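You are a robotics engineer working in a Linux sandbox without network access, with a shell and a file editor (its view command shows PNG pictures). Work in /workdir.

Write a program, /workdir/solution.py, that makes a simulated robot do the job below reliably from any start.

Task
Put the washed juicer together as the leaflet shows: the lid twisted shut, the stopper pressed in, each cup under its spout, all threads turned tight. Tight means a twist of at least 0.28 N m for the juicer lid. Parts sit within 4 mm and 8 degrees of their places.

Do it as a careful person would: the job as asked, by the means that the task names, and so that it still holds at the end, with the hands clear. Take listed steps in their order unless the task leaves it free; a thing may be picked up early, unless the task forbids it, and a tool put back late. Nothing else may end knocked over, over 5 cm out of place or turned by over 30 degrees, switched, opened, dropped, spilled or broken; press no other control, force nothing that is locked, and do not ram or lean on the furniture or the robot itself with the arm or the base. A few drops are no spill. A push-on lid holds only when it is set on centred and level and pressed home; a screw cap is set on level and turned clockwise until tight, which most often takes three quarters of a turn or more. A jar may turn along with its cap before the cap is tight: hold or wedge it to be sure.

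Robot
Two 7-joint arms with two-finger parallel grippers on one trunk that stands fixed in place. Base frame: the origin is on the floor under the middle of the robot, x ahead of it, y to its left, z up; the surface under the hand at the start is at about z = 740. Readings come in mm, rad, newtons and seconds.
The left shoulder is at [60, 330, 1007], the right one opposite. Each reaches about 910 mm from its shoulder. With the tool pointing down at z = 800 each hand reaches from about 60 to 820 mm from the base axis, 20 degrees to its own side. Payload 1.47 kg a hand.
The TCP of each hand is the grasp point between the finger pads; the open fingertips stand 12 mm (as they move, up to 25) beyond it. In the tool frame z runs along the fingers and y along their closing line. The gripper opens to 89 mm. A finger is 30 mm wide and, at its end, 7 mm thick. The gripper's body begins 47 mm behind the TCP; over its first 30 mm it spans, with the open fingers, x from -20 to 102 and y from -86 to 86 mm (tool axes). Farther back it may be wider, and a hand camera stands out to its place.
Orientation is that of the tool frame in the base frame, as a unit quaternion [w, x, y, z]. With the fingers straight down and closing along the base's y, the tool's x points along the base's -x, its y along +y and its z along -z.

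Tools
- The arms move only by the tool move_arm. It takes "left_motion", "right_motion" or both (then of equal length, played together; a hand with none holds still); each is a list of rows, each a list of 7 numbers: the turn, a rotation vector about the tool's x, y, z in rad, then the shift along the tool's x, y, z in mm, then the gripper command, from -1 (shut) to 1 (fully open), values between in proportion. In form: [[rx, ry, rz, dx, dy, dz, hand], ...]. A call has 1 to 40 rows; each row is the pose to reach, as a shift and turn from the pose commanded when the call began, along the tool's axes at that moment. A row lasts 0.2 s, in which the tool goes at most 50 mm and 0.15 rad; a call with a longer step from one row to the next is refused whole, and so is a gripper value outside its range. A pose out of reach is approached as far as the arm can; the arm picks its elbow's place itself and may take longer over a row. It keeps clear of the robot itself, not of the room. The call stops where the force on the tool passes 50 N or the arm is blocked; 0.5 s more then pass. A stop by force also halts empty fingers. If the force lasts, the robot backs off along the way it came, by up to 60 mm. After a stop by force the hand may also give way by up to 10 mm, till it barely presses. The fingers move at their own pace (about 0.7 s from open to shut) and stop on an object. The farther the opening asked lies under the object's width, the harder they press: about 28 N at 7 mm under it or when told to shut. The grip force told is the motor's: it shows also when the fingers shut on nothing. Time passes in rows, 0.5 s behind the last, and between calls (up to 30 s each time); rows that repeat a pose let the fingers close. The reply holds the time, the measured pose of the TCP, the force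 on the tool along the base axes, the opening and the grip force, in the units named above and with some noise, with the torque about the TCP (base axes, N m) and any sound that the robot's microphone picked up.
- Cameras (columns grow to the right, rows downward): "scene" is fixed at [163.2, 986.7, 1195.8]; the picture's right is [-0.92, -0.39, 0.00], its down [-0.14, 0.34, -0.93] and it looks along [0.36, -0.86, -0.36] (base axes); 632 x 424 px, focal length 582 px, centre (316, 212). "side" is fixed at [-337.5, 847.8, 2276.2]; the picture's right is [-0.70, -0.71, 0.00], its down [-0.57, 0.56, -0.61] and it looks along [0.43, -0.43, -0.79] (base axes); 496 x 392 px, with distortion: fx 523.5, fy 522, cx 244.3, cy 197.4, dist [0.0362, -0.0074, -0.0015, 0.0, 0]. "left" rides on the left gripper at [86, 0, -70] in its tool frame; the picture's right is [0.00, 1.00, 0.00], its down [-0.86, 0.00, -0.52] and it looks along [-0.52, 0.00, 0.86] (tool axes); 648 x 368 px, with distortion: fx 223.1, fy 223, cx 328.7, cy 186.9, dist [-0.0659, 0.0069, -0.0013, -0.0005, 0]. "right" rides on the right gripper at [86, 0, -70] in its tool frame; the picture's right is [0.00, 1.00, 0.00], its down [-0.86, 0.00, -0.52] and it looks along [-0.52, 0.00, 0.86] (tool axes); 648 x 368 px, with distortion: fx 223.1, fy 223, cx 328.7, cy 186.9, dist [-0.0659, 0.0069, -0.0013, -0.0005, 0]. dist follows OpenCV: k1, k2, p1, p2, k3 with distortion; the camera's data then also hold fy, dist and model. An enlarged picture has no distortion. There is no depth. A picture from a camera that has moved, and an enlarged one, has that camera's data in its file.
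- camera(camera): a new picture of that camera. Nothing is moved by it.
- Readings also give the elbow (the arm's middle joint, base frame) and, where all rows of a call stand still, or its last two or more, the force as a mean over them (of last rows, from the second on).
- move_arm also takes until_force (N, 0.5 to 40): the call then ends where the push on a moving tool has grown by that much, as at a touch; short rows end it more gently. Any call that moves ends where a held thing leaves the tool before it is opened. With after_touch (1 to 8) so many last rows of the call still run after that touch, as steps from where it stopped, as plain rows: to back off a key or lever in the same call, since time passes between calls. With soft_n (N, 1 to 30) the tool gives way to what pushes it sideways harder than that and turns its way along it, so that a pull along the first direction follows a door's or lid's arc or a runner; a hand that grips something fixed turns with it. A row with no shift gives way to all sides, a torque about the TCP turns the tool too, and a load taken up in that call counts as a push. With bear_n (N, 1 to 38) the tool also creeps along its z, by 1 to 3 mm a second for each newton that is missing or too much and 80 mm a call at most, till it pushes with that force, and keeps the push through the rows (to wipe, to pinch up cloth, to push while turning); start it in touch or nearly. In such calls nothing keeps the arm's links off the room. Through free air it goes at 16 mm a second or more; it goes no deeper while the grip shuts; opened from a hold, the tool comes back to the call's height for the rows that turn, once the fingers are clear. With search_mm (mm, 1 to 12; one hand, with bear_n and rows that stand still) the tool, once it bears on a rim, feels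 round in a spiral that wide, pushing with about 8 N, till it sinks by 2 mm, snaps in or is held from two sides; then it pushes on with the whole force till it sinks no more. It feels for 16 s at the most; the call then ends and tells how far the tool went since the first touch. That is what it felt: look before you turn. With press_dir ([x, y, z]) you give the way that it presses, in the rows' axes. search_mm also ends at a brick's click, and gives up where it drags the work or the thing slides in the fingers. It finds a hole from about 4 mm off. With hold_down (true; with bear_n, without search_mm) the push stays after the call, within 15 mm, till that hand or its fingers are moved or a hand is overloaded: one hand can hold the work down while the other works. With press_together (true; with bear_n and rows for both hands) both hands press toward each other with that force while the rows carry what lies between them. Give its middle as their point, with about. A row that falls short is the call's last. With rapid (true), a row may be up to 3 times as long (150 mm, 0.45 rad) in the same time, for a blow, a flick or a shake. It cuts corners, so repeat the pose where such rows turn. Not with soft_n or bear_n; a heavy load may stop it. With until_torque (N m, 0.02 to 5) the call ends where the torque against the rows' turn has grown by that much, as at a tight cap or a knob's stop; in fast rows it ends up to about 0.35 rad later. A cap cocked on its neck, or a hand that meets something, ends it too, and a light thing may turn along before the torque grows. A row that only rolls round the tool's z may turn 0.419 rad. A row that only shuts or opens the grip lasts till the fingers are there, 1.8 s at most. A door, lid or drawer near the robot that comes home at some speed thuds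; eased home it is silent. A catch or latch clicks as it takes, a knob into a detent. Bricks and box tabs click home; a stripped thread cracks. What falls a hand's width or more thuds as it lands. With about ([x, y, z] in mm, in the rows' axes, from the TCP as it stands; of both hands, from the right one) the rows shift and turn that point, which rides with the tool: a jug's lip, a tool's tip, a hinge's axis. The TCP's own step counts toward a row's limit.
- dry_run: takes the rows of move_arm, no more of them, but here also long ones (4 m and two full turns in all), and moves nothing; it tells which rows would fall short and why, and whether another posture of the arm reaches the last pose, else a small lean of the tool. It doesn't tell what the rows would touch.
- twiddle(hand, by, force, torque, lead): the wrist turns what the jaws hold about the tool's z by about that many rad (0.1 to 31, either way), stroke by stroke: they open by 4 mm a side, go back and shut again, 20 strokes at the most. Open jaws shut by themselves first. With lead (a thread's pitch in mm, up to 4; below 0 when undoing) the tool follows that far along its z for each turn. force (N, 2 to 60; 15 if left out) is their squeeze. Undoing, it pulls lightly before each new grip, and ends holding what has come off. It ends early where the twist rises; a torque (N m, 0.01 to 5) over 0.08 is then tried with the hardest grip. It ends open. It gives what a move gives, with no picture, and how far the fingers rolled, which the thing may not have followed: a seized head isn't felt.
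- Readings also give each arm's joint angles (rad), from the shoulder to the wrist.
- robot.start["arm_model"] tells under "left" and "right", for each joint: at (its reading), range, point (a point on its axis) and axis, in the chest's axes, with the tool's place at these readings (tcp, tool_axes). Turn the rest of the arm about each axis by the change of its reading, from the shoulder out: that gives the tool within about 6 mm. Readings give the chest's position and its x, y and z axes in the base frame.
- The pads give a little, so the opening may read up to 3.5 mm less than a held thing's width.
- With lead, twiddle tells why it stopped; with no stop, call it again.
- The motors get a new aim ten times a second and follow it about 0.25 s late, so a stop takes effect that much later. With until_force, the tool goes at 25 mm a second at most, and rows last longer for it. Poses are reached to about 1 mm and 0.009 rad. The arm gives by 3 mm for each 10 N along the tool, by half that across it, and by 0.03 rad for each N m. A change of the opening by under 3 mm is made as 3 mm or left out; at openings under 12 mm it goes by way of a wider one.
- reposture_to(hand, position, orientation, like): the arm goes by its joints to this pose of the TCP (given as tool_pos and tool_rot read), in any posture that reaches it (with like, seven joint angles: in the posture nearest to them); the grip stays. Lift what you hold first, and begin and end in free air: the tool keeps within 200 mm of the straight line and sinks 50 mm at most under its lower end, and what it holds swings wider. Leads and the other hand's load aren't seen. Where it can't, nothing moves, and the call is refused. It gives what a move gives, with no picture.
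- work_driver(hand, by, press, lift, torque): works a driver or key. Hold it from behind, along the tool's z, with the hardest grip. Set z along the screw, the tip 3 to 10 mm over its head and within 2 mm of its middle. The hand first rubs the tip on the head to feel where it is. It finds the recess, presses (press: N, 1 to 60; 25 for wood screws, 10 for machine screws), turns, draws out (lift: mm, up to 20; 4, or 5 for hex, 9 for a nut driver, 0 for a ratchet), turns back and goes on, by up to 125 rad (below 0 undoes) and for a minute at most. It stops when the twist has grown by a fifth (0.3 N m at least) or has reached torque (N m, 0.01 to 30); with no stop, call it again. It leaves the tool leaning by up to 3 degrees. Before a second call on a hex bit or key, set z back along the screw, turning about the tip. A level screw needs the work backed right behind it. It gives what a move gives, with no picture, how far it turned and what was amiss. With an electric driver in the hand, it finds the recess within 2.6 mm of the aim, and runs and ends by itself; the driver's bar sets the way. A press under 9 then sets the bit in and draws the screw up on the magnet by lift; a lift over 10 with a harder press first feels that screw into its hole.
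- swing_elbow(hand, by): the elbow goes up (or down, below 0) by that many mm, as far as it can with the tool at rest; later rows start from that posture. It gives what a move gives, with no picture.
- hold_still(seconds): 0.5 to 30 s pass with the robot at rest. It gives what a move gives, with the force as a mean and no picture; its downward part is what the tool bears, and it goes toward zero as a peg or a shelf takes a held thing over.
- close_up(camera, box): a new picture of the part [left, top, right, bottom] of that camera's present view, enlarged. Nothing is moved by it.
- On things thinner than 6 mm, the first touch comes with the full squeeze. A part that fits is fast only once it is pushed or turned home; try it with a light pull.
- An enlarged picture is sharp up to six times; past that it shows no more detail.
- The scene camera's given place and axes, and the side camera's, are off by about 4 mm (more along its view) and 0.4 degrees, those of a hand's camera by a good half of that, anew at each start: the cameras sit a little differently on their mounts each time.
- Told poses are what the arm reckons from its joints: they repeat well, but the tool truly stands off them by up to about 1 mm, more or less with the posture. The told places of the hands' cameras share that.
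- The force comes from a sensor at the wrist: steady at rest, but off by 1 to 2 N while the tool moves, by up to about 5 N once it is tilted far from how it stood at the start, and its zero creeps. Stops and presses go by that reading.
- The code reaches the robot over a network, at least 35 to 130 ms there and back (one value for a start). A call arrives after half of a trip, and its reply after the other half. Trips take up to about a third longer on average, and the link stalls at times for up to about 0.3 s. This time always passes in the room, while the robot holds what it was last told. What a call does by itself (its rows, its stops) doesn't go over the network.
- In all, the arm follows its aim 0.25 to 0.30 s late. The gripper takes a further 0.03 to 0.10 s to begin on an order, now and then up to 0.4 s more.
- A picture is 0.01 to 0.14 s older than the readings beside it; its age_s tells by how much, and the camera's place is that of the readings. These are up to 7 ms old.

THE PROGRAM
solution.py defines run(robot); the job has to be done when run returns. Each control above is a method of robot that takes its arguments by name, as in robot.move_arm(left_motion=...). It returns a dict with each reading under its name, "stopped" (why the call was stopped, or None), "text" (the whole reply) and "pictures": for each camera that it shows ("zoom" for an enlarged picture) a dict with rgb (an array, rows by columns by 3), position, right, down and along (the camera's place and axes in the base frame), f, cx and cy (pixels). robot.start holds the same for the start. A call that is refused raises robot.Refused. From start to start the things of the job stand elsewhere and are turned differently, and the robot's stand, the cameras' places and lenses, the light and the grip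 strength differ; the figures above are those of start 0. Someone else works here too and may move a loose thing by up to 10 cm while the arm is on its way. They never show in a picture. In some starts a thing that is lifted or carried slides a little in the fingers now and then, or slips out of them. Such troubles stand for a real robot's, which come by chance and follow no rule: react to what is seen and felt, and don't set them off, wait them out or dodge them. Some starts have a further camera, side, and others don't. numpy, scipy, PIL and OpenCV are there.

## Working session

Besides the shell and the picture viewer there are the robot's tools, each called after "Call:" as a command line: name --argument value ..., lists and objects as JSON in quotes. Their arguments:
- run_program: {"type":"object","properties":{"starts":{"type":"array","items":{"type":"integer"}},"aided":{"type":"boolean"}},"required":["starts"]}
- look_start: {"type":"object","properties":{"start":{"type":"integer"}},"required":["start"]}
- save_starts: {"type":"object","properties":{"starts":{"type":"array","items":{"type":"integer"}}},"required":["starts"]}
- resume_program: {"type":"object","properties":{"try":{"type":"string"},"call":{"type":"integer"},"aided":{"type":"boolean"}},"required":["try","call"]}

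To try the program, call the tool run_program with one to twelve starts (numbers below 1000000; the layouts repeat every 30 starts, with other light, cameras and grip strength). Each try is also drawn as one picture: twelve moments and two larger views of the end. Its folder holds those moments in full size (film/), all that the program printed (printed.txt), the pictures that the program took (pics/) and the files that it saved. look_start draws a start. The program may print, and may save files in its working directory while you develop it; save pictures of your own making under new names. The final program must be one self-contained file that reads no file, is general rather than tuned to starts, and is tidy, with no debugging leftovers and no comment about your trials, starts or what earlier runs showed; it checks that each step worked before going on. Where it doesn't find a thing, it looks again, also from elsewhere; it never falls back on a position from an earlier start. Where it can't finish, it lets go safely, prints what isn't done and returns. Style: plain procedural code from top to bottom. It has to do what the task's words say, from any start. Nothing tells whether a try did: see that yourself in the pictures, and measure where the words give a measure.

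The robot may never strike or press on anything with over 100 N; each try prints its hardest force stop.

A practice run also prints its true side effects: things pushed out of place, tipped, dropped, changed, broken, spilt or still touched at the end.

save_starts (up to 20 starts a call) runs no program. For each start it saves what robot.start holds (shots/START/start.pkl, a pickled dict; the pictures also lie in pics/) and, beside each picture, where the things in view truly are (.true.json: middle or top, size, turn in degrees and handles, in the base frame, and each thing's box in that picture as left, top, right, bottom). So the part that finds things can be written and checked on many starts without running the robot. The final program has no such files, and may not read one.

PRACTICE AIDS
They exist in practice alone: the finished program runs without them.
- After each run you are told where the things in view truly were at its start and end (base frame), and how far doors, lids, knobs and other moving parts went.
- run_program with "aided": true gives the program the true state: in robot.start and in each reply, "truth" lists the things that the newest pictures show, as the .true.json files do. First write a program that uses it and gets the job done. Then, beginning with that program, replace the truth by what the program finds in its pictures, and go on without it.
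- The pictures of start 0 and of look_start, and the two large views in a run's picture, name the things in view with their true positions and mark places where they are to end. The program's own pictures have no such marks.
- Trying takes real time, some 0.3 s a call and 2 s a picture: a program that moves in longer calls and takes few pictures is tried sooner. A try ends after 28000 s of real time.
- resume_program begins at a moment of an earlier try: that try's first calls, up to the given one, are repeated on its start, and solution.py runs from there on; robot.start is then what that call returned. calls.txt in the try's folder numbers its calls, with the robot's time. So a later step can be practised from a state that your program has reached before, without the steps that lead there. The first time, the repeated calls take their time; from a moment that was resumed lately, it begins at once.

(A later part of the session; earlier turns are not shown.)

View /workdir/runs/044_start211/film.png

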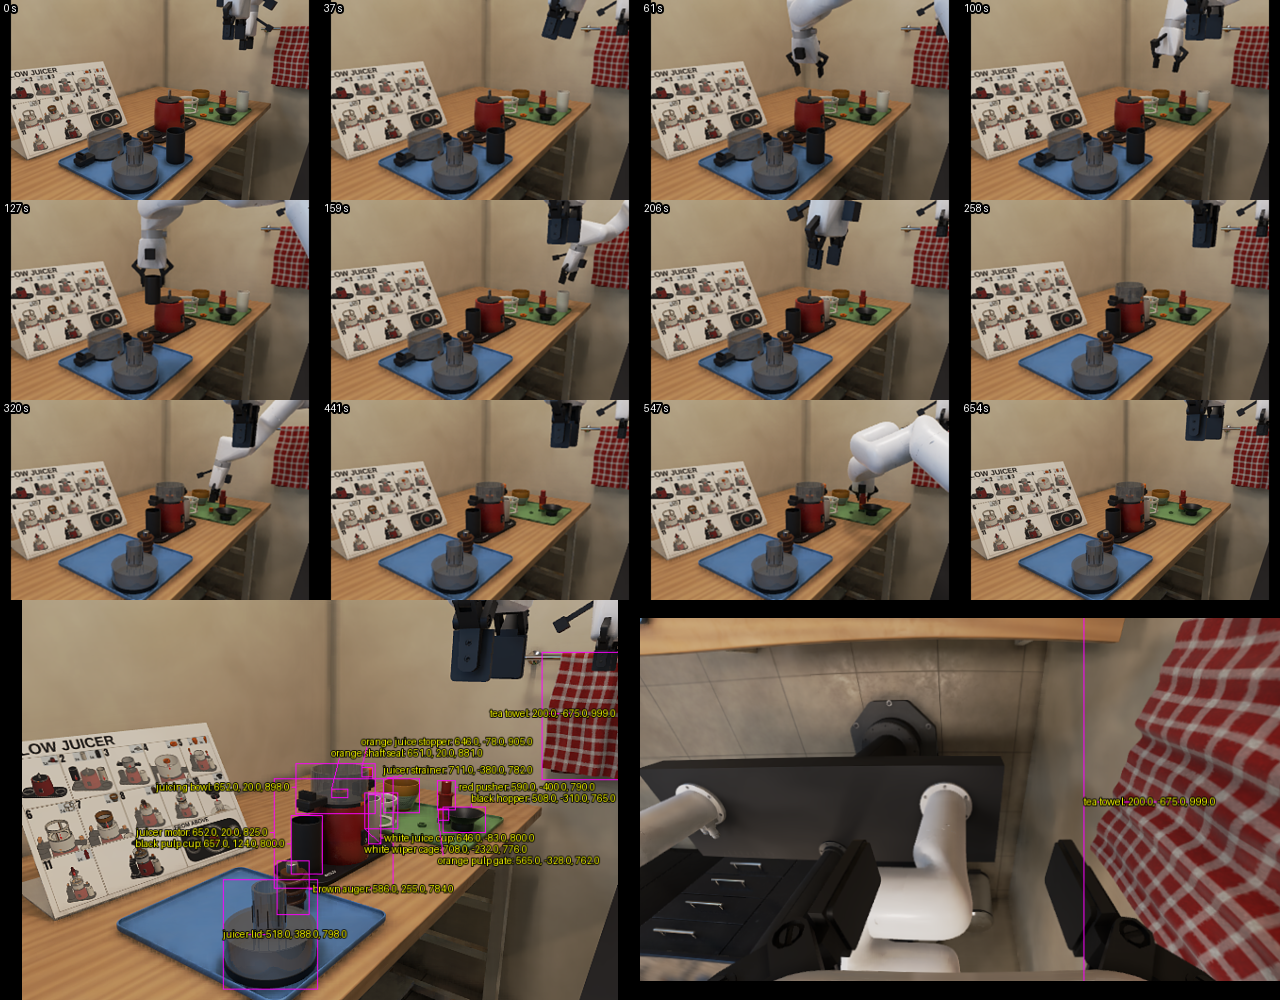

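```bash
cd /workdir; cat src/f_find.py
```

```text
# ---------------------------------------------------------------- finding things

def around(model, pose, margin):
    """Points that enclose a model with a margin."""
    hull = np.vstack([carried(pose @ place, hull_of(name)) for name, place in model.items()])
    return np.vstack([hull + shift for shift in (*np.eye(3) * margin, *np.eye(3) * -margin)])


def survey(aside):
    """Pictures of the whole worktop, two from each hand."""
    views = []
    for hand in HANDS:
        y = SIDE[hand] * (270 + aside)
        for x in (350, 510):
            travel(hand, frame((x, y, 1130), pointing(0, 30)))
            views.append(look(hand, [(*corner, world["table"] + 20) for corner in oblong(190, 340, x + 80, y)]))
        world["worktop"].setdefault(hand, worktop_colour(views[-2:]))
        rest(hand)
    return views


def least_mark(name, pose):
    """The mark from which a loose part counts as recognised; some show few edges when they lie."""
    return FAIR_MARK - 0.03 if looks_of(name, toppled(pose)).get("faint") else GOOD_MARK


def vacant(name, pose):
    """Whether no known thing stands where this part seems to be."""
    return all(np.linalg.norm((middle_of(name, pose) - middle_of(other, place))[:2]) > girth(name) / 2 + girth(other)
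               for other, place in scene().items())


def examine(name, place):
    """Look closely, from two sides, at a part near this place that may stand, lean or lie; gives its pose and mark."""
    hand, views = HANDS[int(place[1] < 0)], []
    size = np.hypot(height_of(name) / 2, radius_of(name))
    for aside, tilt in ((-35, 10), (35, 35)):
        travel(hand, view_pose(hand, place, pointing(azimuth(hand, place) + aside, tilt), 130 + size))
        views.append(look(hand, place + np.r_[np.eye(3), -np.eye(3)] * (size + 22)))
    rest(hand)
    pose, mark = fit_fallen(views, name, place, 4 + size / 12, 1500)
    if lean_of(pose) < 2.5 and not toppled(pose):
        pose = upright(middle_of(name, pose) - UP * height_of(name) / 2, yaw_of(pose))
    return pose, mark


def find_stray(views, name):
    """Find a part that has fallen or was moved, by a close look at its seat and the likeliest places in these views."""
    found = hunt(views, name) + hunt_fallen(views, name)
    guesses = [(mark, middle_of(name, pose)) for pose, mark in found if vacant(name, pose)]
    seat, examined = middle_of(name, seat_of(name)) + UP * 3, []
    if name in world["last seen"] and nearness(name, seat) > 0.85:
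        guesses.append((1.0, seat))
    for _, place in sorted(guesses, key=lambda guess: -guess[0] * nearness(name, guess[1])):
        if len(examined) < 3 and all(np.linalg.norm(place - other) > 12 for other in examined):
            examined.append(place)
            pose, mark = examine(name, place)
            if mark > least_mark(name, pose) and (place is seat or vacant(name, pose)):
                world["poses"][name] = pose
                return


def find_missing(name):
    """Look all over the worktop for the things whose place is not known; tells whether the motor and this part are."""
    for aside in (0, -90, 60):
        missing = [each for each in PARTS if each not in world["poses"]]
        if not missing:
            break
        views = survey(aside)
        world["bare"] = np.vstack([world["bare"], bare_places(views)])
        standing = [each for each in missing if each == "motor" or each not in world["last seen"]]
        found = [(mark, each, pose) for each in standing for pose, mark in hunt(views, each)]
        for mark, each, pose in sorted(found, key=lambda entry: -entry[0]):
            if mark > GOOD_MARK + 0.05 and each not in world["poses"] and vacant(each, pose):
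                world["poses"][each] = at_height(pose, floor_under(each))
        for each in missing if "motor" in world["poses"] else ():
            if each not in world["poses"] and (each == name or each in world["last seen"]):
                find_stray(views, each)
    return {"motor", name} <= set(world["poses"])


def calibrate(hand):
    """Work out how the camera sits on the hand, and the worktop's height, from views all round the motor."""
    views, model = [], alone("motor")
    target = world["poses"]["motor"][:3, 3] + UP * 110
    for turn, tilt, distance in ((-75, 10, 200), (-35, 30, 260), (0, 5, 190), (35, 30, 260), (75, 10, 200)):
        travel(hand, view_pose(hand, target, pointing(azimuth(hand, target) + turn, tilt), distance))
        views.append(look(hand, around(model, world["poses"]["motor"], 8)))
    rest(hand)
    others = scene(without=model)
    pose, mark = fit_loose(views[2:3], "motor", world["poses"]["motor"], 5)
    shown = [features(view, model, pose, others)[0] for view in views]
    change, mount = refine(views, shown, pose, (3, 3, 4, 0, 0, 2), np.zeros(6), (6, 5, 4, 3, 2, 1.2, 0.8, 0.8),
                           (3, 3, 4, 0.4, 0.4, 0.4))
    pose = nudged(pose, change)
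    marks = [likeness(dict(view, camera=nudged(view["camera"], mount)), edges, [], pose[None], 0.8)[0][0]
             for view, edges in zip(views, shown)]
    if min(mark, *marks) < GOOD_MARK:
        lose("motor")
    world["mount"][hand] = nudged(world["mount"][hand], mount)
    world["heights"][hand] = pose[2, 3]
    world["table"] = np.mean([TABLE, *world["heights"].values()])
    world["poses"]["motor"] = pose
    for name, place in world["poses"].items():
        world["poses"][name] = at_height(place, floor_under(name))


def sight(hand, name):
    """Look at a loose part from above, to see that it still stands where it did."""
    pose = world["poses"][name]
    target = carried(pose, UP * height_of(name) * 0.8)
    travel(hand, view_pose(hand, target, pointing(azimuth(hand, target), 30), 150 + radius_of(name)))
    view = look(hand, around(alone(name), pose, 22))
    world["poses"][name], mark = fit_loose([view], name, pose, 7)
    if mark < least_mark(name, pose):
        lose(name)
    return view


def seat_ball(name):
    """The part of the stack that a part goes into: a ball in the motor's frame."""
    x, y, _ = PARTS[name]["seat"]
    return x, y, PARTS[name]["entry"] - 12, girth(name) + 38


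def in_hand(hand):
    """The part that a hand holds, as a model in the base frame."""
    name = world["holding"][hand]
    return {name: tool(hand) @ world["load"]} if name else {}


def find_stack(hand, name):
    """See where the motor stands now, above all around this part's seat; returns the close view, if it is there."""
    model, others = stack(), {**scene(without=stack()), **in_hand(hand)}
    for reach, tries, wanted in ((3, 1000, FAIR_MARK + 0.04), (45, 30000, GOOD_MARK)):
        view = look(hand, around(model, world["poses"]["motor"], 20 + 2 * reach))
        spread = (reach, reach, 0, 0, 0, 0.5 + reach / 6)
        pose, mark = fit([view], model, world["poses"]["motor"], spread, others, tries)
        if mark > wanted:
            break
    else:
        return None
    world["poses"]["motor"] = pose
    x, y, z, radius = seat_ball(name)
    seat = pose @ frame((x, y, z))
    view = look(hand, np.vstack([around(alone(name), seat_of(name), 12), carried(seat, spots(radius - 15, 0))]))
    model = {each: frame((-x, -y, -z)) @ place for each, place in model.items()}
    seat, mark = fit([view], model, seat, (1, 1, 0, 0, 0, 0.3), others, 500, (0, 0, 0, radius))
    if mark > GOOD_MARK:
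        world["poses"]["motor"] = seat @ frame((-x, -y, -z))
    return view


def check_load(hand):
    """See how the part lies in the fingers, along which it may have slid."""
    name = world["holding"][hand]
    model, others = {name: world["load"]}, scene(without=[name])
    slides = np.arange(0, min(grip_depth(name), 35), 4.0)
    starts = [tool(hand) @ frame(slide_way(hand) * slide) for slide in slides]
    view = look(hand, np.vstack([around(model, starts[0], 10), around(model, starts[-1], 5)]))
    turn = 0.3 if PARTS[name]["grip"]["width"] > 6 else 1.5
    found = []
    for slide, start in zip(slides, starts):
        spread = (1.5 + slide * lean_of(start) / 120, 0.7, 1.7 if slide else 0.7, turn, 1.5, turn)
        pose, mark = fit([view], model, start, spread, others, 1500)
        found.append((mark - 0.03 * (slide > 0) - 0.08 * apart(pose, starts[0]) / grip_depth(name), pose))
    if max(mark for mark, _ in found) < (GOOD_MARK + 0.08 if "wall" in PARTS[name]["grip"] else FAIR_MARK + 0.04):
        pose, mark = fit([view], model, starts[1], (7, 1.5, 4, 2 * turn, 6, 2 * turn), others, 15000)
        found.append((mark - 0.05, pose))
    mark, pose = max(found, key=lambda each: each[0])
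    if mark < FAIR_MARK:
        raise Setback("it was not recognised in the fingers")
    world["load"] = inverse(tool(hand)) @ pose @ world["load"]


def peek_pose(hand, name, above):
    """A pose near the one above the seat from which the camera sees the seat past the held part."""
    things, ball, points = columns(without=[name]), seat_ball(name), hand_points(hand)
    distances, options = np.array((0.6, 1.2, 1.9)) * girth(name) + 12, []
    for away, angle, rise in itertools.product(distances, range(0, 360, 45), (10, 40)):
        pose = shifted(above, (*arc(away, angle)[0], rise))
        if strain(hand, pose) < np.inf and room(carried(pose, points), things * (1, 1, 0, 1, 1)) > 12:
            view = dict(camera=pose @ world["mount"][hand], focal=225, centre=np.array([300, 180]),
                        image=np.empty((360, 600, 0)), grippers=[(pose, opening(hand))])
            edges, _ = features(view, stack(), world["poses"]["motor"], {name: pose @ world["load"]}, ball)
            options.append((np.log(len(edges) + 1) - (away + rise) / 500 - strain(hand, pose) / 20, pose))
    return max(options, key=lambda option: option[0], default=(0, above))[1]
```

```bash
cd /workdir; cat src/c_plan.py; cat runs/044_start211/calls.txt | awk 'NR>170 && NR<330' | cut -c1-110 | head -150
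```

```text
# ---------------------------------------------------------------- reach, room and grips

def shoulder(hand):
    return np.array([60.0, 330.0 * SIDE[hand], 1007.0])


def azimuth(hand, place):
    return bearing(place[:2] - shoulder(hand)[:2])


def fingertip(opening):
    """How far the fingertips stand beyond the TCP."""
    return np.sqrt(55.0 ** 2 - (opening / 2 - 9) ** 2) - 30.0


@functools.lru_cache
def gripper_points(opening):
    """Points on the outside of the gripper and the wrist, in the tool frame."""
    tip, half, knuckle = fingertip(opening), opening / 2, 56 + 0.36 * opening
    slices = [(tip, half, half + 7), (tip - 9, half, half + 8), (tip - 18, half, half + 14),
              (tip - 30, half, half + 14), (tip - 45, half, half + 24), (-45, half, knuckle), (-65, half, knuckle)]
    points = [(x, side * y, z) for z, near, far in slices for y in np.linspace(near, far, 4)
              for x in (-15, 0, 15) for side in (-1, 1)]
    for xs, y, zs in (((-25, 0, 30), 52, (-47, -80)), ((-58,), 40, (-80, -120)), ((60, 85, 110), 25, (-60, -95)),
                      ((-60, 0, 60), 55, (-160, -250))):
        points += list(itertools.product(xs, np.linspace(-y, y, 5), zs))
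    return np.array(points)


def room(points, things):
    """The least gap between these points and the things."""
    away = np.hypot(points[:, :1] - things[:, 0], points[:, 1:2] - things[:, 1])
    beside = np.maximum(np.where(things[:, 2] > 0, things[:, 2] - away, -np.inf), away - things[:, 3])
    return np.maximum(beside, points[:, 2:] - things[:, 4]).min(initial=np.inf)


def arm_shape(hand, pose):
    """The distance from shoulder to wrist and the forearm's direction, with the elbow up."""
    along = pose[:3, 2]
    flange = pose[:3, 3] - 247 * along - shoulder(hand)
    forearm = unit(flange)
    for _ in range(3):
        wrist = flange - 76 * unit(forearm - along * (forearm @ along))
        stretch = np.linalg.norm(wrist)
        cosine = (stretch ** 2 + 351.0 ** 2 - 298.0 ** 2) / (2 * 351.0 * stretch)
        dip = np.arccos(np.clip(cosine, -1, 1)) + 0.22
        forearm = unit(wrist) * np.cos(dip) - unit(UP - wrist * wrist[2] / stretch ** 2) * np.sin(dip)
    return stretch, forearm


def strain(hand, pose):
    """How awkward a tool pose is for the arm; infinite if it is out of reach or swings the wrist out to a wall."""
    stretch, forearm = arm_shape(hand, pose)
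    bend = np.degrees(np.arccos(forearm @ pose[:3, 2]))
    bent_back = pose[:3, 2] @ unit(UP - forearm * forearm[2])
    roll = abs(wrap(yaw_of(pose) - azimuth(hand, pose[:3, 3])))
    tip, flange = SIDE[hand] * pose[1, 3], SIDE[hand] * (pose[1, 3] - 247 * pose[1, 2])
    if not (230 < stretch < LONGEST_STRETCH and 15 < bend < 130 and roll < 135 and bent_back < 0.15
            and flange < max(tip, 330) + 60 and pose[0, 2] > -0.5):
        return np.inf
    return ((max(0, stretch - 605) / 30) ** 2 + (max(0, 320 - stretch) / 60) ** 2
            + (max(0, 35 - bend) / 12) ** 2 + (roll / 90) ** 4 + (roll / 120) ** 2)


def within_reach(hand, pose):
    """The pose, drawn towards the shoulder at the same height if it is too far out."""
    for _ in range(3):
        excess = max(0.0, arm_shape(hand, pose)[0] - LONGEST_STRETCH)
        pose = shifted(pose, unit((shoulder(hand) - pose[:3, 3]) * (1, 1, 0)) * excess)
    return pose


def arm_places(hand, joints):
    """The tool's pose and the elbow's place at these joint angles."""
    arm, poses = world["arms"][hand], [frame(UP * shoulder(hand)[2])]
    turns = rotation(np.degrees(joints - arm["at"])[:, None] * arm["axis"])
    for point, turn in zip(np.array(arm["point"]), turns):
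        poses.append(poses[-1] @ frame(point - turn @ point, turn))
    return poses[-1] @ frame(arm["tcp"], np.transpose(arm["tool_axes"])), carried(poses[3], arm["point"][3])


def posture(hand, pose, joints):
    """Joint angles near these that reach the pose with the elbow up and not out towards a wall."""
    def misfit(trial):
        reached, elbow = arm_places(hand, trial)
        outward = SIDE[hand] * (elbow - shoulder(hand))[1]
        return np.r_[(reached - pose)[:3].ravel() * np.tile((40, 40, 40, 0.3), 3), trial - joints,
                     trial[[0, 2, 4]] * (0.2, 0.9, 0.2), max(0, outward - 10) / 25]

    low, high = np.transpose(world["arms"][hand]["range"])
    return least_squares(misfit, np.clip(joints, low + 0.1, high - 0.1), bounds=(low + 0.05, high - 0.05), xtol=1e-3).x


def grasp_in_part(name, tilt, side):
    """The tool's pose in the part's frame for a grip with heading 0."""
    grip = PARTS[name]["grip"]
    axes = pointing(0, tilt)
    tip = fingertip(grip["width"])
    cos, sin = np.cos(np.radians(tilt)), np.sin(np.radians(tilt))
    if "funnel" in grip:
        radius, z = grip["funnel"]
        axes = axes @ rotation(UP * 90 * side)
        return frame(np.array([-radius, 0, z]) + axes[:, 2] * (20 - tip), axes)
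    if "wall" in grip:
        depth = grip_depth(name) + 6 * sin
        back, ahead = depth * sin / cos, cos * min(30, depth / max(sin, 0.01))
        corner = ((back - ahead) / 2, side * grip["wall"], height_of(name) - depth)
    else:
        corner = (max(min(25 * sin - 15 * cos, -4), 12 - 30 * cos), 0, grip["low"])
    return frame(corner - axes @ (-15, 0, tip), axes)


def grip_depth(name):
    """How far a part can slide before it leaves the fingers."""
    return height_of(name) - PARTS[name]["grip"].get("low", height_of(name) - 20)


def passing_height(name, place):
    """The height at which a part's foot passes over all that stands around a place."""
    things = columns(without=[name])
    near = np.hypot(*(things[:, :2] - place[:2]).T) < things[:, 3] + radius_of(name) + 25
    return things[near, 4].max(initial=world["table"] + 25) + 12


def lifted(name, pose):
    """The part's pose when it is lifted clear of all that stands around."""
    return shifted(pose, UP * (passing_height(name, pose[:3, 3]) - lowest(name, pose)))


def rim_point(name):
    """Where the free hand holds the bowl down while this part goes into its spout."""
    return carried(pose_of("bowl"), (0, -56.5 * np.sign(PARTS[name]["seat"][1]), height_of("bowl")))


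def has_failed(tool_pose):
    """Whether a grip much like this one has gone wrong before."""
    return any(apart(tool_pose, failed) < 15 and np.allclose(tool_pose[:3, :3], failed[:3, :3], atol=0.45)
               for failed in world["failed grips"])


def end_cost(hand, name, pose, grasp, opening, things, wanted):
    """The cost of holding a part at this pose and straight above it."""
    tool_pose = pose @ grasp
    cost = strain(hand, tool_pose) + 30 * has_failed(tool_pose)
    if cost < np.inf:
        cost += strain(hand, lifted(name, pose) @ grasp)
    if cost < np.inf:
        gap = room(carried(tool_pose, gripper_points(opening)), things)
        cost += np.inf if gap < wanted - 8 else (max(0, wanted - gap) / 3) ** 2
    return cost


def plan_grip(name, hands=HANDS):
    """The best hand, its grasp in the part's frame, the part's width there and its turn on the seat."""
    part, grip = PARTS[name], PARTS[name]["grip"]
    source, seat = world["poses"][name], seat_of(name)
    if "symmetry" not in part:
        source = source @ upright(yaw=-yaw_of(source))
    things = at_seat = columns(without=[name])
    if part.get("held_down"):
        at_seat = np.vstack([things, [*rim_point(name)[:2], 0, 70, np.inf]])
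    if "wall" in grip:
        at_seat = things[:0]
    if apart(source, seat) < 20:
        things = at_seat
    headings = grip.get("headings", range(0, 360, 15))
    turns = range(0, 360, part.get("symmetry", 15))
    sides = (1, -1) if "wall" in grip or "funnel" in grip else (1,)
    best = (np.inf, None)
    for hand, tilt, side in itertools.product(hands, grip.get("tilts", range(0, 51, 5)), sides):
        base = tilt / 6.0 + (tilt / 20.0) ** 2 + 2 * (SIDE[hand] * (source[1, 3] - seat[1, 3]) < 0)
        if SIDE[hand] * part["seat"][1] < 0 or base > best[0]:
            continue
        level = grasp_in_part(name, tilt, side)
        setting = {}
        for heading in headings:
            crosswise = "across" in grip and heading % 180 == 90
            width = grip["across"] if crosswise else grip["width"]
            grasp = upright(yaw=heading) @ level
            taking = base + 3 * crosswise + end_cost(hand, name, source, grasp, width + grip["gap"], things, 12)
            for turn in turns if taking < best[0] else ():
                key = (heading + turn) % 360
                if key not in setting:
                    setting[key] = end_cost(hand, name, seat, upright(yaw=key) @ level, width + 8, at_seat, 8)
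                if taking + setting[key] < best[0]:
                    in_part = inverse(world["poses"][name]) @ source @ grasp
                    on_seat = turn + yaw_of(world["poses"][name]) - yaw_of(source)
                    best = (taking + setting[key], dict(hand=hand, grasp=in_part, width=width, turn=on_seat))
    return best[1]


def way_out(name, pose, grasp):
    """The shift that takes the open fingers clear of a part that they stand around."""
    grip = PARTS[name]["grip"]
    if "funnel" in grip:
        return (pose @ grasp)[:3, 2] * -34
    way = -(pose @ grasp)[:3, 2] if toppled(pose) and "wall" not in grip else pose[:3, 2]
    fingers = carried(pose @ grasp, gripper_points(grip["width"]))
    return way * ((carried(pose, hull_of(name)) @ way).max() + 14 - (fingers @ way).min())


def loose_grasps(name, pose):
    """The ways to grip a part however it stands or lies: the grasp, the part's width and the slant to its axis."""
    grip = PARTS[name]["grip"]
    down = bearing(-pose[2, :3])
    if "wall" in grip or "funnel" in grip or not toppled(pose):
        ways = itertools.product(grip.get("headings", range(0, 360, 15)), grip.get("tilts", range(0, 61, 10)), (1, -1))
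    else:
        ways = [(round(down / 90) * 90 if "across" in grip else down, slant, 1) for slant in range(30, 91, 5)]
    for heading, slant, side in ways:
        width = grip["across"] if "across" in grip and heading % 180 == 90 else grip["width"]
        grasp = upright(yaw=heading) @ grasp_in_part(name, slant, side)
        tips = carried(pose @ grasp, np.c_[oblong(15, width / 2 + 7), np.full(4, fingertip(width))])
        sunk = max(0, lowest(name, pose) + 2 - tips[:, 2].min())
        deeper = min(sunk * np.tan(np.radians(slant)), grip.get("low", 4) - 4)
        for flip in (0, 180):
            yield shifted(grasp, pose[2, :3] * sunk - UP * deeper) @ upright(yaw=flip), width, slant
    for turn, tilt in itertools.product((90, -90), (-20, 0, 20)) if height_of(name) < 40 and toppled(pose) else ():
        axes = pointing(bearing(pose[:3, 2]) + turn, tilt)
        tip = (*middle_of(name, pose)[:2], lowest(name, pose) + 2 + abs(tilt) / 4)
        yield inverse(pose) @ frame(tip - axes[:, 2] * fingertip(height_of(name)), axes), height_of(name), 90


def plan_aside(name, hands=HANDS):
    """The best hand and grasp to take a part to a bare place, and its pose there: upright, or else lying handier."""
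    source, things = world["poses"][name], columns(without=[name])
    needed = max(60, radius_of(name) + 10)
    places = [place for place in np.unique(world["bare"], axis=0) if room(place[None], things) > needed]
    places = sorted(places, key=lambda place: np.linalg.norm(place - source[:3, 3]))
    places = places[::len(places) // 12 + 1]
    lying = shifted(source, -middle_of(name, source) * (1, 1, 0) - UP * lowest(name, source))
    rests = [(0, upright(place, turn)) for place in places for turn in range(0, 360, 15)]
    rests += [(extra, upright(place, top - bearing(lying[:3, 2])) @ lying)
              for place in places for extra, top in ((25, 150), (25, 210), (35, 100), (35, 260)) if toppled(source)]

    def cost_at(hand, pose, grasp, opening):
        if SIDE[hand] * pose[1, 3] < -170 or strain(hand, pose @ grasp) == np.inf:
            return np.inf
        points = gripper_points(opening)
        if carried(pose @ grasp, points[points[:, 2] < -40])[:, 2].min() < world["table"] + 18:
            return np.inf
        outside = shifted(pose, way_out(name, pose, grasp))
        costs = [end_cost(hand, name, each, grasp, opening, things, 10) for each in (pose, outside)]
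        return np.mean(costs) + (lean_of(pose @ grasp) / 25) ** 2

    best = (np.inf, None)
    for hand, (grasp, width, slant) in itertools.product(hands, loose_grasps(name, source)):
        opening = width + PARTS[name]["grip"]["gap"]
        taking = cost_at(hand, source, grasp, opening)
        for extra, rest_pose in rests if taking < best[0] else ():
            cost = taking + extra + apart(source, rest_pose) / 200
            if cost < best[0] and (toppled(rest_pose) or slant < 70):
                cost += cost_at(hand, rest_pose, grasp, opening)
                if cost < best[0]:
                    best = (cost, dict(hand=hand, grasp=grasp, width=width, rest=rest_pose))
    return best[1]


def view_pose(hand, target, axes, distance):
    """A reachable tool pose near these axes from which the hand's camera looks at the target."""
    outward = upright(yaw=azimuth(hand, target))[:3, 1]
    things, points = columns(), gripper_points(FULL_OPENING)
    options = []
    for extra in range(-30, 61, 5):
        tilted = rotation(-outward * extra) @ axes
        for away in range(int(distance), 500, 20):
            pose = frame(target - tilted @ (CAMERA_PLACE + CAMERA_AXES[:, 2] * away), tilted)
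            if room(carried(pose, points), things) > 25:
                break
        options.append((strain(hand, pose) + abs(extra) / 8 + (away - distance) / 60, extra, pose))
    return within_reach(hand, min(options, key=lambda option: option[:2])[2])


171 214.8 s close_up
172 215.9 s move_arm
173 218.5 s move_arm
174 219.7 s move_arm
175 221.2 s move_arm
176 222.9 s move_arm
177 224.0 s reposture_to
178 225.0 s reposture_to
179 226.8 s reposture_to
180 226.8 s close_up
181 227.7 s close_up
182 228.2 s close_up
183 230.2 s reposture_to
184 230.9 s move_arm
185 231.0 s close_up
186 233.6 s move_arm
187 234.6 s move_arm
188 235.3 s move_arm
189 236.4 s hold_still
190 244.7 s move_arm
191 245.7 s hold_still
192 246.7 s move_arm
193 248.8 s move_arm
194 249.6 s move_arm
195 250.6 s reposture_to
196 251.6 s reposture_to
197 251.7 s close_up
198 251.9 s close_up
199 253.9 s reposture_to
200 255.1 s reposture_to
201 257.1 s reposture_to
202 258.1 s reposture_to
203 260.2 s reposture_to
204 261.4 s reposture_to
205 262.6 s reposture_to
206 263.8 s reposture_to
207 263.8 s close_up
208 265.3 s move_arm
209 266.8 s move_arm
210 266.9 s close_up
211 267.8 s move_arm
212 268.6 s move_arm
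213 269.4 s move_arm
214 271.2 s move_arm
215 272.9 s move_arm
216 273.9 s move_arm
217 275.9 s move_arm
218 277.7 s reposture_to
219 279.1 s reposture_to
220 279.2 s close_up
221 279.4 s close_up
222 279.8 s close_up
223 281.4 s move_arm
224 282.2 s move_arm
225 283.8 s move_arm
226 283.8 s close_up
227 284.8 s move_arm
228 285.6 s move_arm
229 286.3 s move_arm
230 287.4 s hold_still
231 290.0 s move_arm
232 297.7 s move_arm
233 299.9 s move_arm
234 300.9 s hold_still
235 301.7 s move_arm
236 302.7 s hold_still
237 303.5 s move_arm
238 304.6 s hold_still
239 305.4 s move_arm
240 306.4 s hold_still
241 307.2 s move_arm
242 308.2 s hold_still
243 309.0 s move_arm
244 309.9 s move_arm
245 311.7 s move_arm
246 312.7 s move_arm
247 313.5 s move_arm
248 313.6 s close_up
249 314.1 s close_up
250 315.9 s reposture_to
251 317.0 s reposture_to
252 318.4 s move_arm
253 318.4 s close_up
254 319.7 s move_arm
255 320.7 s move_arm
256 320.7 s close_up
257 321.7 s move_arm
258 322.4 s move_arm
259 323.4 s move_arm
260 325.6 s move_arm
261 327.1 s move_arm
262 328.1 s move_arm
263 330.0 s move_arm
264 331.2 s reposture_to
265 333.0 s reposture_to
266 334.8 s move_arm
267 336.1 s reposture_to
268 337.4 s reposture_to
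269 338.6 s reposture_to
270 340.0 s reposture_to
271 340.9 s move_arm
272 341.6 s move_arm
273 342.4 s move_arm
274 345.1 s move_arm
275 346.7 s move_arm
276 348.2 s move_arm
277 348.2 s close_up
278 348.5 s close_up
279 349.1 s close_up
280 350.3 s move_arm
281 351.2 s move_arm
282 351.2 s close_up
283 352.6 s move_arm
284 353.6 s move_arm
285 354.4 s move_arm
286 355.4 s hold_still
287 357.9 s move_arm
288 375.4 s move_arm
289 376.5 s hold_still
290 377.3 s move_arm
291 378.3 s hold_still
292 379.1 s move_arm
293 380.1 s hold_still
294 380.9 s move_arm
295 381.9 s hold_still
296 382.7 s move_arm
297 383.8 s hold_still
298 384.5 s move_arm
299 385.9 s move_arm
300 387.7 s move_arm
301 388.9 s move_arm
302 389.7 s move_arm
303 390.4 s move_arm
304 391.2 s move_arm
305 394.4 s move_arm
306 397.4 s move_arm
307 398.7 s move_arm
308 399.9 s move_arm
309 402.2 s reposture_to
310 403.5 s reposture_to
311 404.6 s reposture_to
312 405.7 s reposture_to
313 406.7 s move_arm
314 406.7 s close_up
315 407.2 s close_up
316 408.9 s reposture_to
317 410.9 s reposture_to
318 412.0 s reposture_to
319 413.1 s reposture_to
320 415.1 s reposture_to
```

```bash
cd /workdir; cat src/a_base.py | head -60; cat src/d_move.py; ls runs/044_start211/pics | tr '\n' ' '
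```

```text
"""Put a slow juicer together in the order of its leaflet.

Lengths are in mm and angles in degrees unless a name says otherwise. A pose is
a 4 x 4 matrix. A part's frame lies in the middle of its foot with z up; the
motor's x points away from its switch and its y towards the pulp side.
"""
import functools
import itertools
import re

import cv2
import numpy as np
from scipy.optimize import least_squares
from scipy.spatial.transform import Rotation

HANDS = ("left", "right")
OTHER = {"left": "right", "right": "left"}
SIDE = {"left": 1, "right": -1}
UP = np.array([0.0, 0.0, 1.0])
FULL_OPENING = 89.0
TABLE = 740.0
TRAY_FLOOR = 4.0
TIGHT = 0.39
GENTLE_PUSH = 10
LONGEST_STRETCH = 640.0
CAMERA_PLACE = np.array([86.0, 0.0, -70.0])
CAMERA_AXES = np.array([[0.0, 1.0, 0.0], [-0.855, 0.0, -0.518], [-0.518, 0.0, 0.855]]).T
# Colours next to the worktop's: log red/green, log blue/green and log brightness, then the spread of each.
COLOURS = {"black": (-0.27, 0.36, -1.15, 0.12, 0.14, 0.65), "grey": (-0.26, 0.33, -0.28, 0.12, 0.14, 0.5),
           "white": (-0.26, 0.33, 0.4, 0.12, 0.14, 0.5), "orange": (0.44, -0.65, -0.95, 0.16, 0.33, 0.8),
           "amber": (0.11, -0.35, -0.55, 0.13, 0.3, 0.55), "brown": (0.12, 0.06, -1.35, 0.14, 0.16, 0.7),
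           "red": (0.8, 0.29, -1.0, 0.3, 0.17, 0.65), "pitch": (-0.27, 0.35, -2.6, 0.14, 0.16, 0.6)}
GOOD_MARK = 0.33
FAIR_MARK = 0.23
RANDOM = np.random.default_rng(0)
REST_JOINTS = np.array([0.0, -0.8, 0.0, 2.2, 0.0, 1.7, 0.0])

# What is known at the moment: filled by run() and kept up to date by every step.
world = {}


class Setback(Exception):
    """A step did not work out; the message says how."""


class Refusal(Setback):
    """The robot refused a call, and nothing has moved."""


# ---------------------------------------------------------------- geometry

def unit(vector):
    return vector / np.linalg.norm(vector, axis=-1, keepdims=True)


def wrap(angle):
    return (angle + 180.0) % 360.0 - 180.0


def rotation(vector):
# ---------------------------------------------------------------- moving

def call(control, **arguments):
    try:
        reply = getattr(world["robot"], control)(**arguments)
    except world["robot"].Refused as refusal:
        raise Refusal(f"{control} was refused: {refusal}") from refusal
    if "left_tool_pos" in reply:
        world["reading"] = reply
    for sounds in re.findall(r"heard: (.*)", reply.get("text", "")):
        for sound in re.findall(r"snap|pop", sounds):
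            world["last sound"] = sound
    return reply


def tool(hand):
    w, x, y, z = world["reading"][hand + "_tool_rot"]
    return frame(world["reading"][hand + "_tool_pos"], Rotation.from_quat([x, y, z, w]).as_matrix())


def joints_of(hand):
    return np.array(world["reading"][hand + "_joint angles"])


def opening(hand):
    return world["reading"][hand + "_opening"]


def lose(name, how="is not where it was"):
    world["last seen"][name] = middle_of(name, world["poses"].pop(name))
    raise Setback(f"the {name} {how}")


def check_hold(hand, reply):
    name = world["holding"][hand]
    if name and ("left the tool" in reply["text"] or opening(hand) < world["asked"][hand] + 1):
        world["holding"][hand], world["poses"][name] = None, tool(hand) @ world["load"]
        lose(name, "slipped out of the fingers")
    return reply


def check_arrival(hand, reply, goal):
    if reply["stopped"] or apart(tool(hand), goal) > 15:
        raise Setback(f"the {hand} arm did not get where it was sent")


def play(hand, poses, **options):
    """Send the tool through these poses in one call."""
    steps = inverse(tool(hand)) @ np.array(poses)
    command = 2 * world["asked"][hand] / FULL_OPENING - 1
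    rows = [[*Rotation.from_matrix(step[:3, :3]).as_rotvec(), *step[:3, 3], command] for step in steps]
    return check_hold(hand, call("move_arm", **{hand + "_motion": np.array(rows).tolist()}, **options))


def between(hand, start, goal, step):
    """Poses on the straight way; the tool rolls the way round that keeps its camera outward."""
    rolls = [azimuth(hand, pose[:3, 3]) + wrap(yaw_of(pose) - azimuth(hand, pose[:3, 3])) for pose in (start, goal)]
    first, last = (rotation(-UP * roll) @ pose[:3, :3] for roll, pose in zip(rolls, (start, goal)))
    lean = Rotation.from_matrix(last @ first.T).as_rotvec(degrees=True)
    count = int(max(apart(start, goal) / step, (abs(rolls[1] - rolls[0]) + np.linalg.norm(lean)) / 7.5)) + 1
    return [frame(start[:3, 3] + (goal[:3, 3] - start[:3, 3]) * part,
                  rotation(UP * (rolls[0] + (rolls[1] - rolls[0]) * part)) @ rotation(lean * part) @ first)
            for part in np.arange(1, count + 1) / count]


def reposture(hand, goal, joints):
    x, y, z, w = Rotation.from_matrix(goal[:3, :3]).as_quat()
    reply = call("reposture_to", hand=hand, position=goal[:3, 3].tolist(), orientation=[w, x, y, z],
                 like=joints.tolist())
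    check_arrival(hand, check_hold(hand, reply), goal)


def follow(hand, poses):
    for first in range(0, len(poses), 40):
        piece = poses[first:first + 40]
        check_arrival(hand, play(hand, piece), piece[-1])


def follow_by_joints(hand, poses):
    """Follow poses in short joint moves; on a long way the elbow would otherwise wander off to the side."""
    for piece in np.array_split(poses, (len(poses) + 3) // 4):
        try:
            reposture(hand, piece[-1], posture(hand, piece[-1], joints_of(hand)))
        except Refusal:
            follow(hand, piece)


def move(hand, goal, step=38.0, exact=False):
    """Go straight to a pose through free air."""
    follow(hand, between(hand, tool(hand), goal, step))
    for _ in range(2):
        if exact and apart(tool(hand), goal) > 0.3:
            play(hand, between(hand, tool(hand), goal, step))


def slide_way(hand):
    """The direction in the tool frame in which a held part would slide: down along the pads and out of them."""
    return unit(unit(tool(hand)[2, :3] * (-1, 0, -1)) + UP)


def hand_points(hand):
    """Points on the gripper and on what it holds, with room for that to slide, in the tool frame."""
    name, points = world["holding"][hand], gripper_points(opening(hand))
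    if not name:
        return points
    hull = carried(world["load"], hull_of(name))
    return np.vstack([points, hull, hull + slide_way(hand) * min(grip_depth(name) - 6, 25)])


def travel(hand, goal):
    """Go to a pose over all that stands on the way."""
    start, points, things = tool(hand), hand_points(hand), columns(without=[world["holding"][hand]])
    solid = np.vstack([things[np.isfinite(things[:, 4])] * (1, 1, 0, 1, 1), (0, 0, 0, 2000, world["table"] + 8)])
    height = min(start[2, 3], goal[2, 3])
    for pose in [start] + between(hand, start, goal, 30):
        while room(carried(at_height(pose, height), points), solid) < 14:
            height += 5
    corners = [start, at_height(start, max(height, start[2, 3])), at_height(goal, max(height, goal[2, 3])), goal]
    for leg, (first, last) in enumerate(itertools.pairwise(corners)):
        poses = [within_reach(hand, pose) for pose in between(hand, first, last, 38.0)]
        if leg == 1 and len(poses) > 2:
            follow_by_joints(hand, poses)
        elif not np.allclose(first, last, atol=0.01):
            follow(hand, poses)


def set_grip(hand, width):
    world["asked"][hand] = width
    play(hand, [tool(hand)])
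    return opening(hand)


def rest(hand):
    """Draw the empty hand back out of the other one's way, into its usual posture."""
    goal = frame((260, 375 * SIDE[hand], 1130), pointing(0, 0))
    facing_back = abs(wrap(yaw_of(tool(hand)) - azimuth(hand, tool(hand)[:3, 3]))) > 140
    if apart(tool(hand), goal) > 20 and not facing_back:
        travel(hand, goal)
    if np.abs(joints_of(hand) - REST_JOINTS).max() > 0.9:
        reposture(hand, goal, REST_JOINTS)


def load_on(hand):
    """The force and the torque on the tool, read while it stands still."""
    reply = call("hold_still", seconds=0.5)
    return np.array(reply[hand + "_mean force"]), np.array(reply[hand + "_ft_torque"])


def feel_way(hand, shift, step, force):
    """Shift the tool in short steps until something pushes back; tells whether something did."""
    goal = shifted(tool(hand), shift)
    poses = between(hand, tool(hand), goal, step)
    return any(play(hand, poses[first:first + 40], until_force=force)["stopped"] for first in range(0, len(poses), 40))


def bear(hand, poses, force, **options):
    """Go through these poses while pushing straight down."""
    return play(hand, poses, bear_n=force, press_dir=(-tool(hand)[2, :3]).tolist(), **options)


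def unload(hand, free):
    """Give way until the force on the tool is what it was in free air."""
    for _ in range(5):
        force = load_on(hand)[0] - free
        if np.linalg.norm(force) < 2.0:
            return
        along = tool(hand)[:3, 2]
        play(hand, [shifted(tool(hand), 0.17 * (force + along * (force @ along)))])


000_left.json 000_left.png 000_right.json 000_right.png 000_scene.json 000_scene.png 000_side.json 000_side.png 008_zoom.json 008_zoom.png 012_zoom.json 012_zoom.png 017_zoom.json 017_zoom.png 021_zoom.json 021_zoom.png 027_zoom.json 027_zoom.png 030_zoom.json 030_zoom.png 037_zoom.json 037_zoom.png 041_zoom.json 041_zoom.png 050_zoom.json 050_zoom.png 054_zoom.json 054_zoom.png 057_zoom.json 057_zoom.png 061_zoom.json 061_zoom.png 065_zoom.json 065_zoom.png 076_zoom.json 076_zoom.png 081_zoom.json 081_zoom.png 084_zoom.json 084_zoom.png 088_zoom.json 088_zoom.png 092_zoom.json 092_zoom.png 102_zoom.json 102_zoom.png 105_zoom.json 105_zoom.png 117_zoom.json 117_zoom.png 118_zoom.json 118_zoom.png 119_zoom.json 119_zoom.png 123_zoom.json 123_zoom.png 137_zoom.json 137_zoom.png 138_zoom.json 138_zoom.png 148_zoom.json 148_zoom.png 151_zoom.json 151_zoom.png 163_zoom.json 163_zoom.png 164_zoom.json 164_zoom.png 165_zoom.json 165_zoom.png 169_zoom.json 169_zoom.png 182_zoom.json 182_zoom.png 183_zoom.json 183_zoom.png 193_zoom.json 193_zoom.png 197_zoom.json 197_zoom.png 207_zoom.json 207_zoom.png 208_zoom.json 208_zoom.png 209_zoom.json 209_zoom.png 213_zoom.json 213_zoom.png 226_zoom.json 226_zoom.png 227_zoom.json 227_zoom.png 237_zoom.json 237_zoom.png 240_zoom.json 240_zoom.png 251_zoom.json 251_zoom.png 252_zoom.json 252_zoom.png 253_zoom.json 253_zoom.png 257_zoom.json 257_zoom.png 281_zoom.json 281_zoom.png 282_zoom.json 282_zoom.png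 286_zoom.json 286_zoom.png 290_zoom.json 290_zoom.png 312_zoom.json 312_zoom.png 313_zoom.json 313_zoom.png 314_zoom.json 314_zoom.png 317_zoom.json 317_zoom.png 352_zoom.json 352_zoom.png 353_zoom.json 353_zoom.png 365_zoom.json 365_zoom.png 369_zoom.json 369_zoom.png 391_zoom.json 391_zoom.png 395_zoom.json 395_zoom.png 417_zoom.json 417_zoom.png 421_zoom.json 421_zoom.png 443_zoom.json 443_zoom.png 447_zoom.json 447_zoom.png 469_zoom.json 469_zoom.png 474_zoom.json 474_zoom.png 495_zoom.json 495_zoom.png 500_zoom.json 500_zoom.png 521_zoom.json 521_zoom.png 526_zoom.json 526_zoom.png 547_zoom.json 547_zoom.png 551_zoom.json 551_zoom.png 
```

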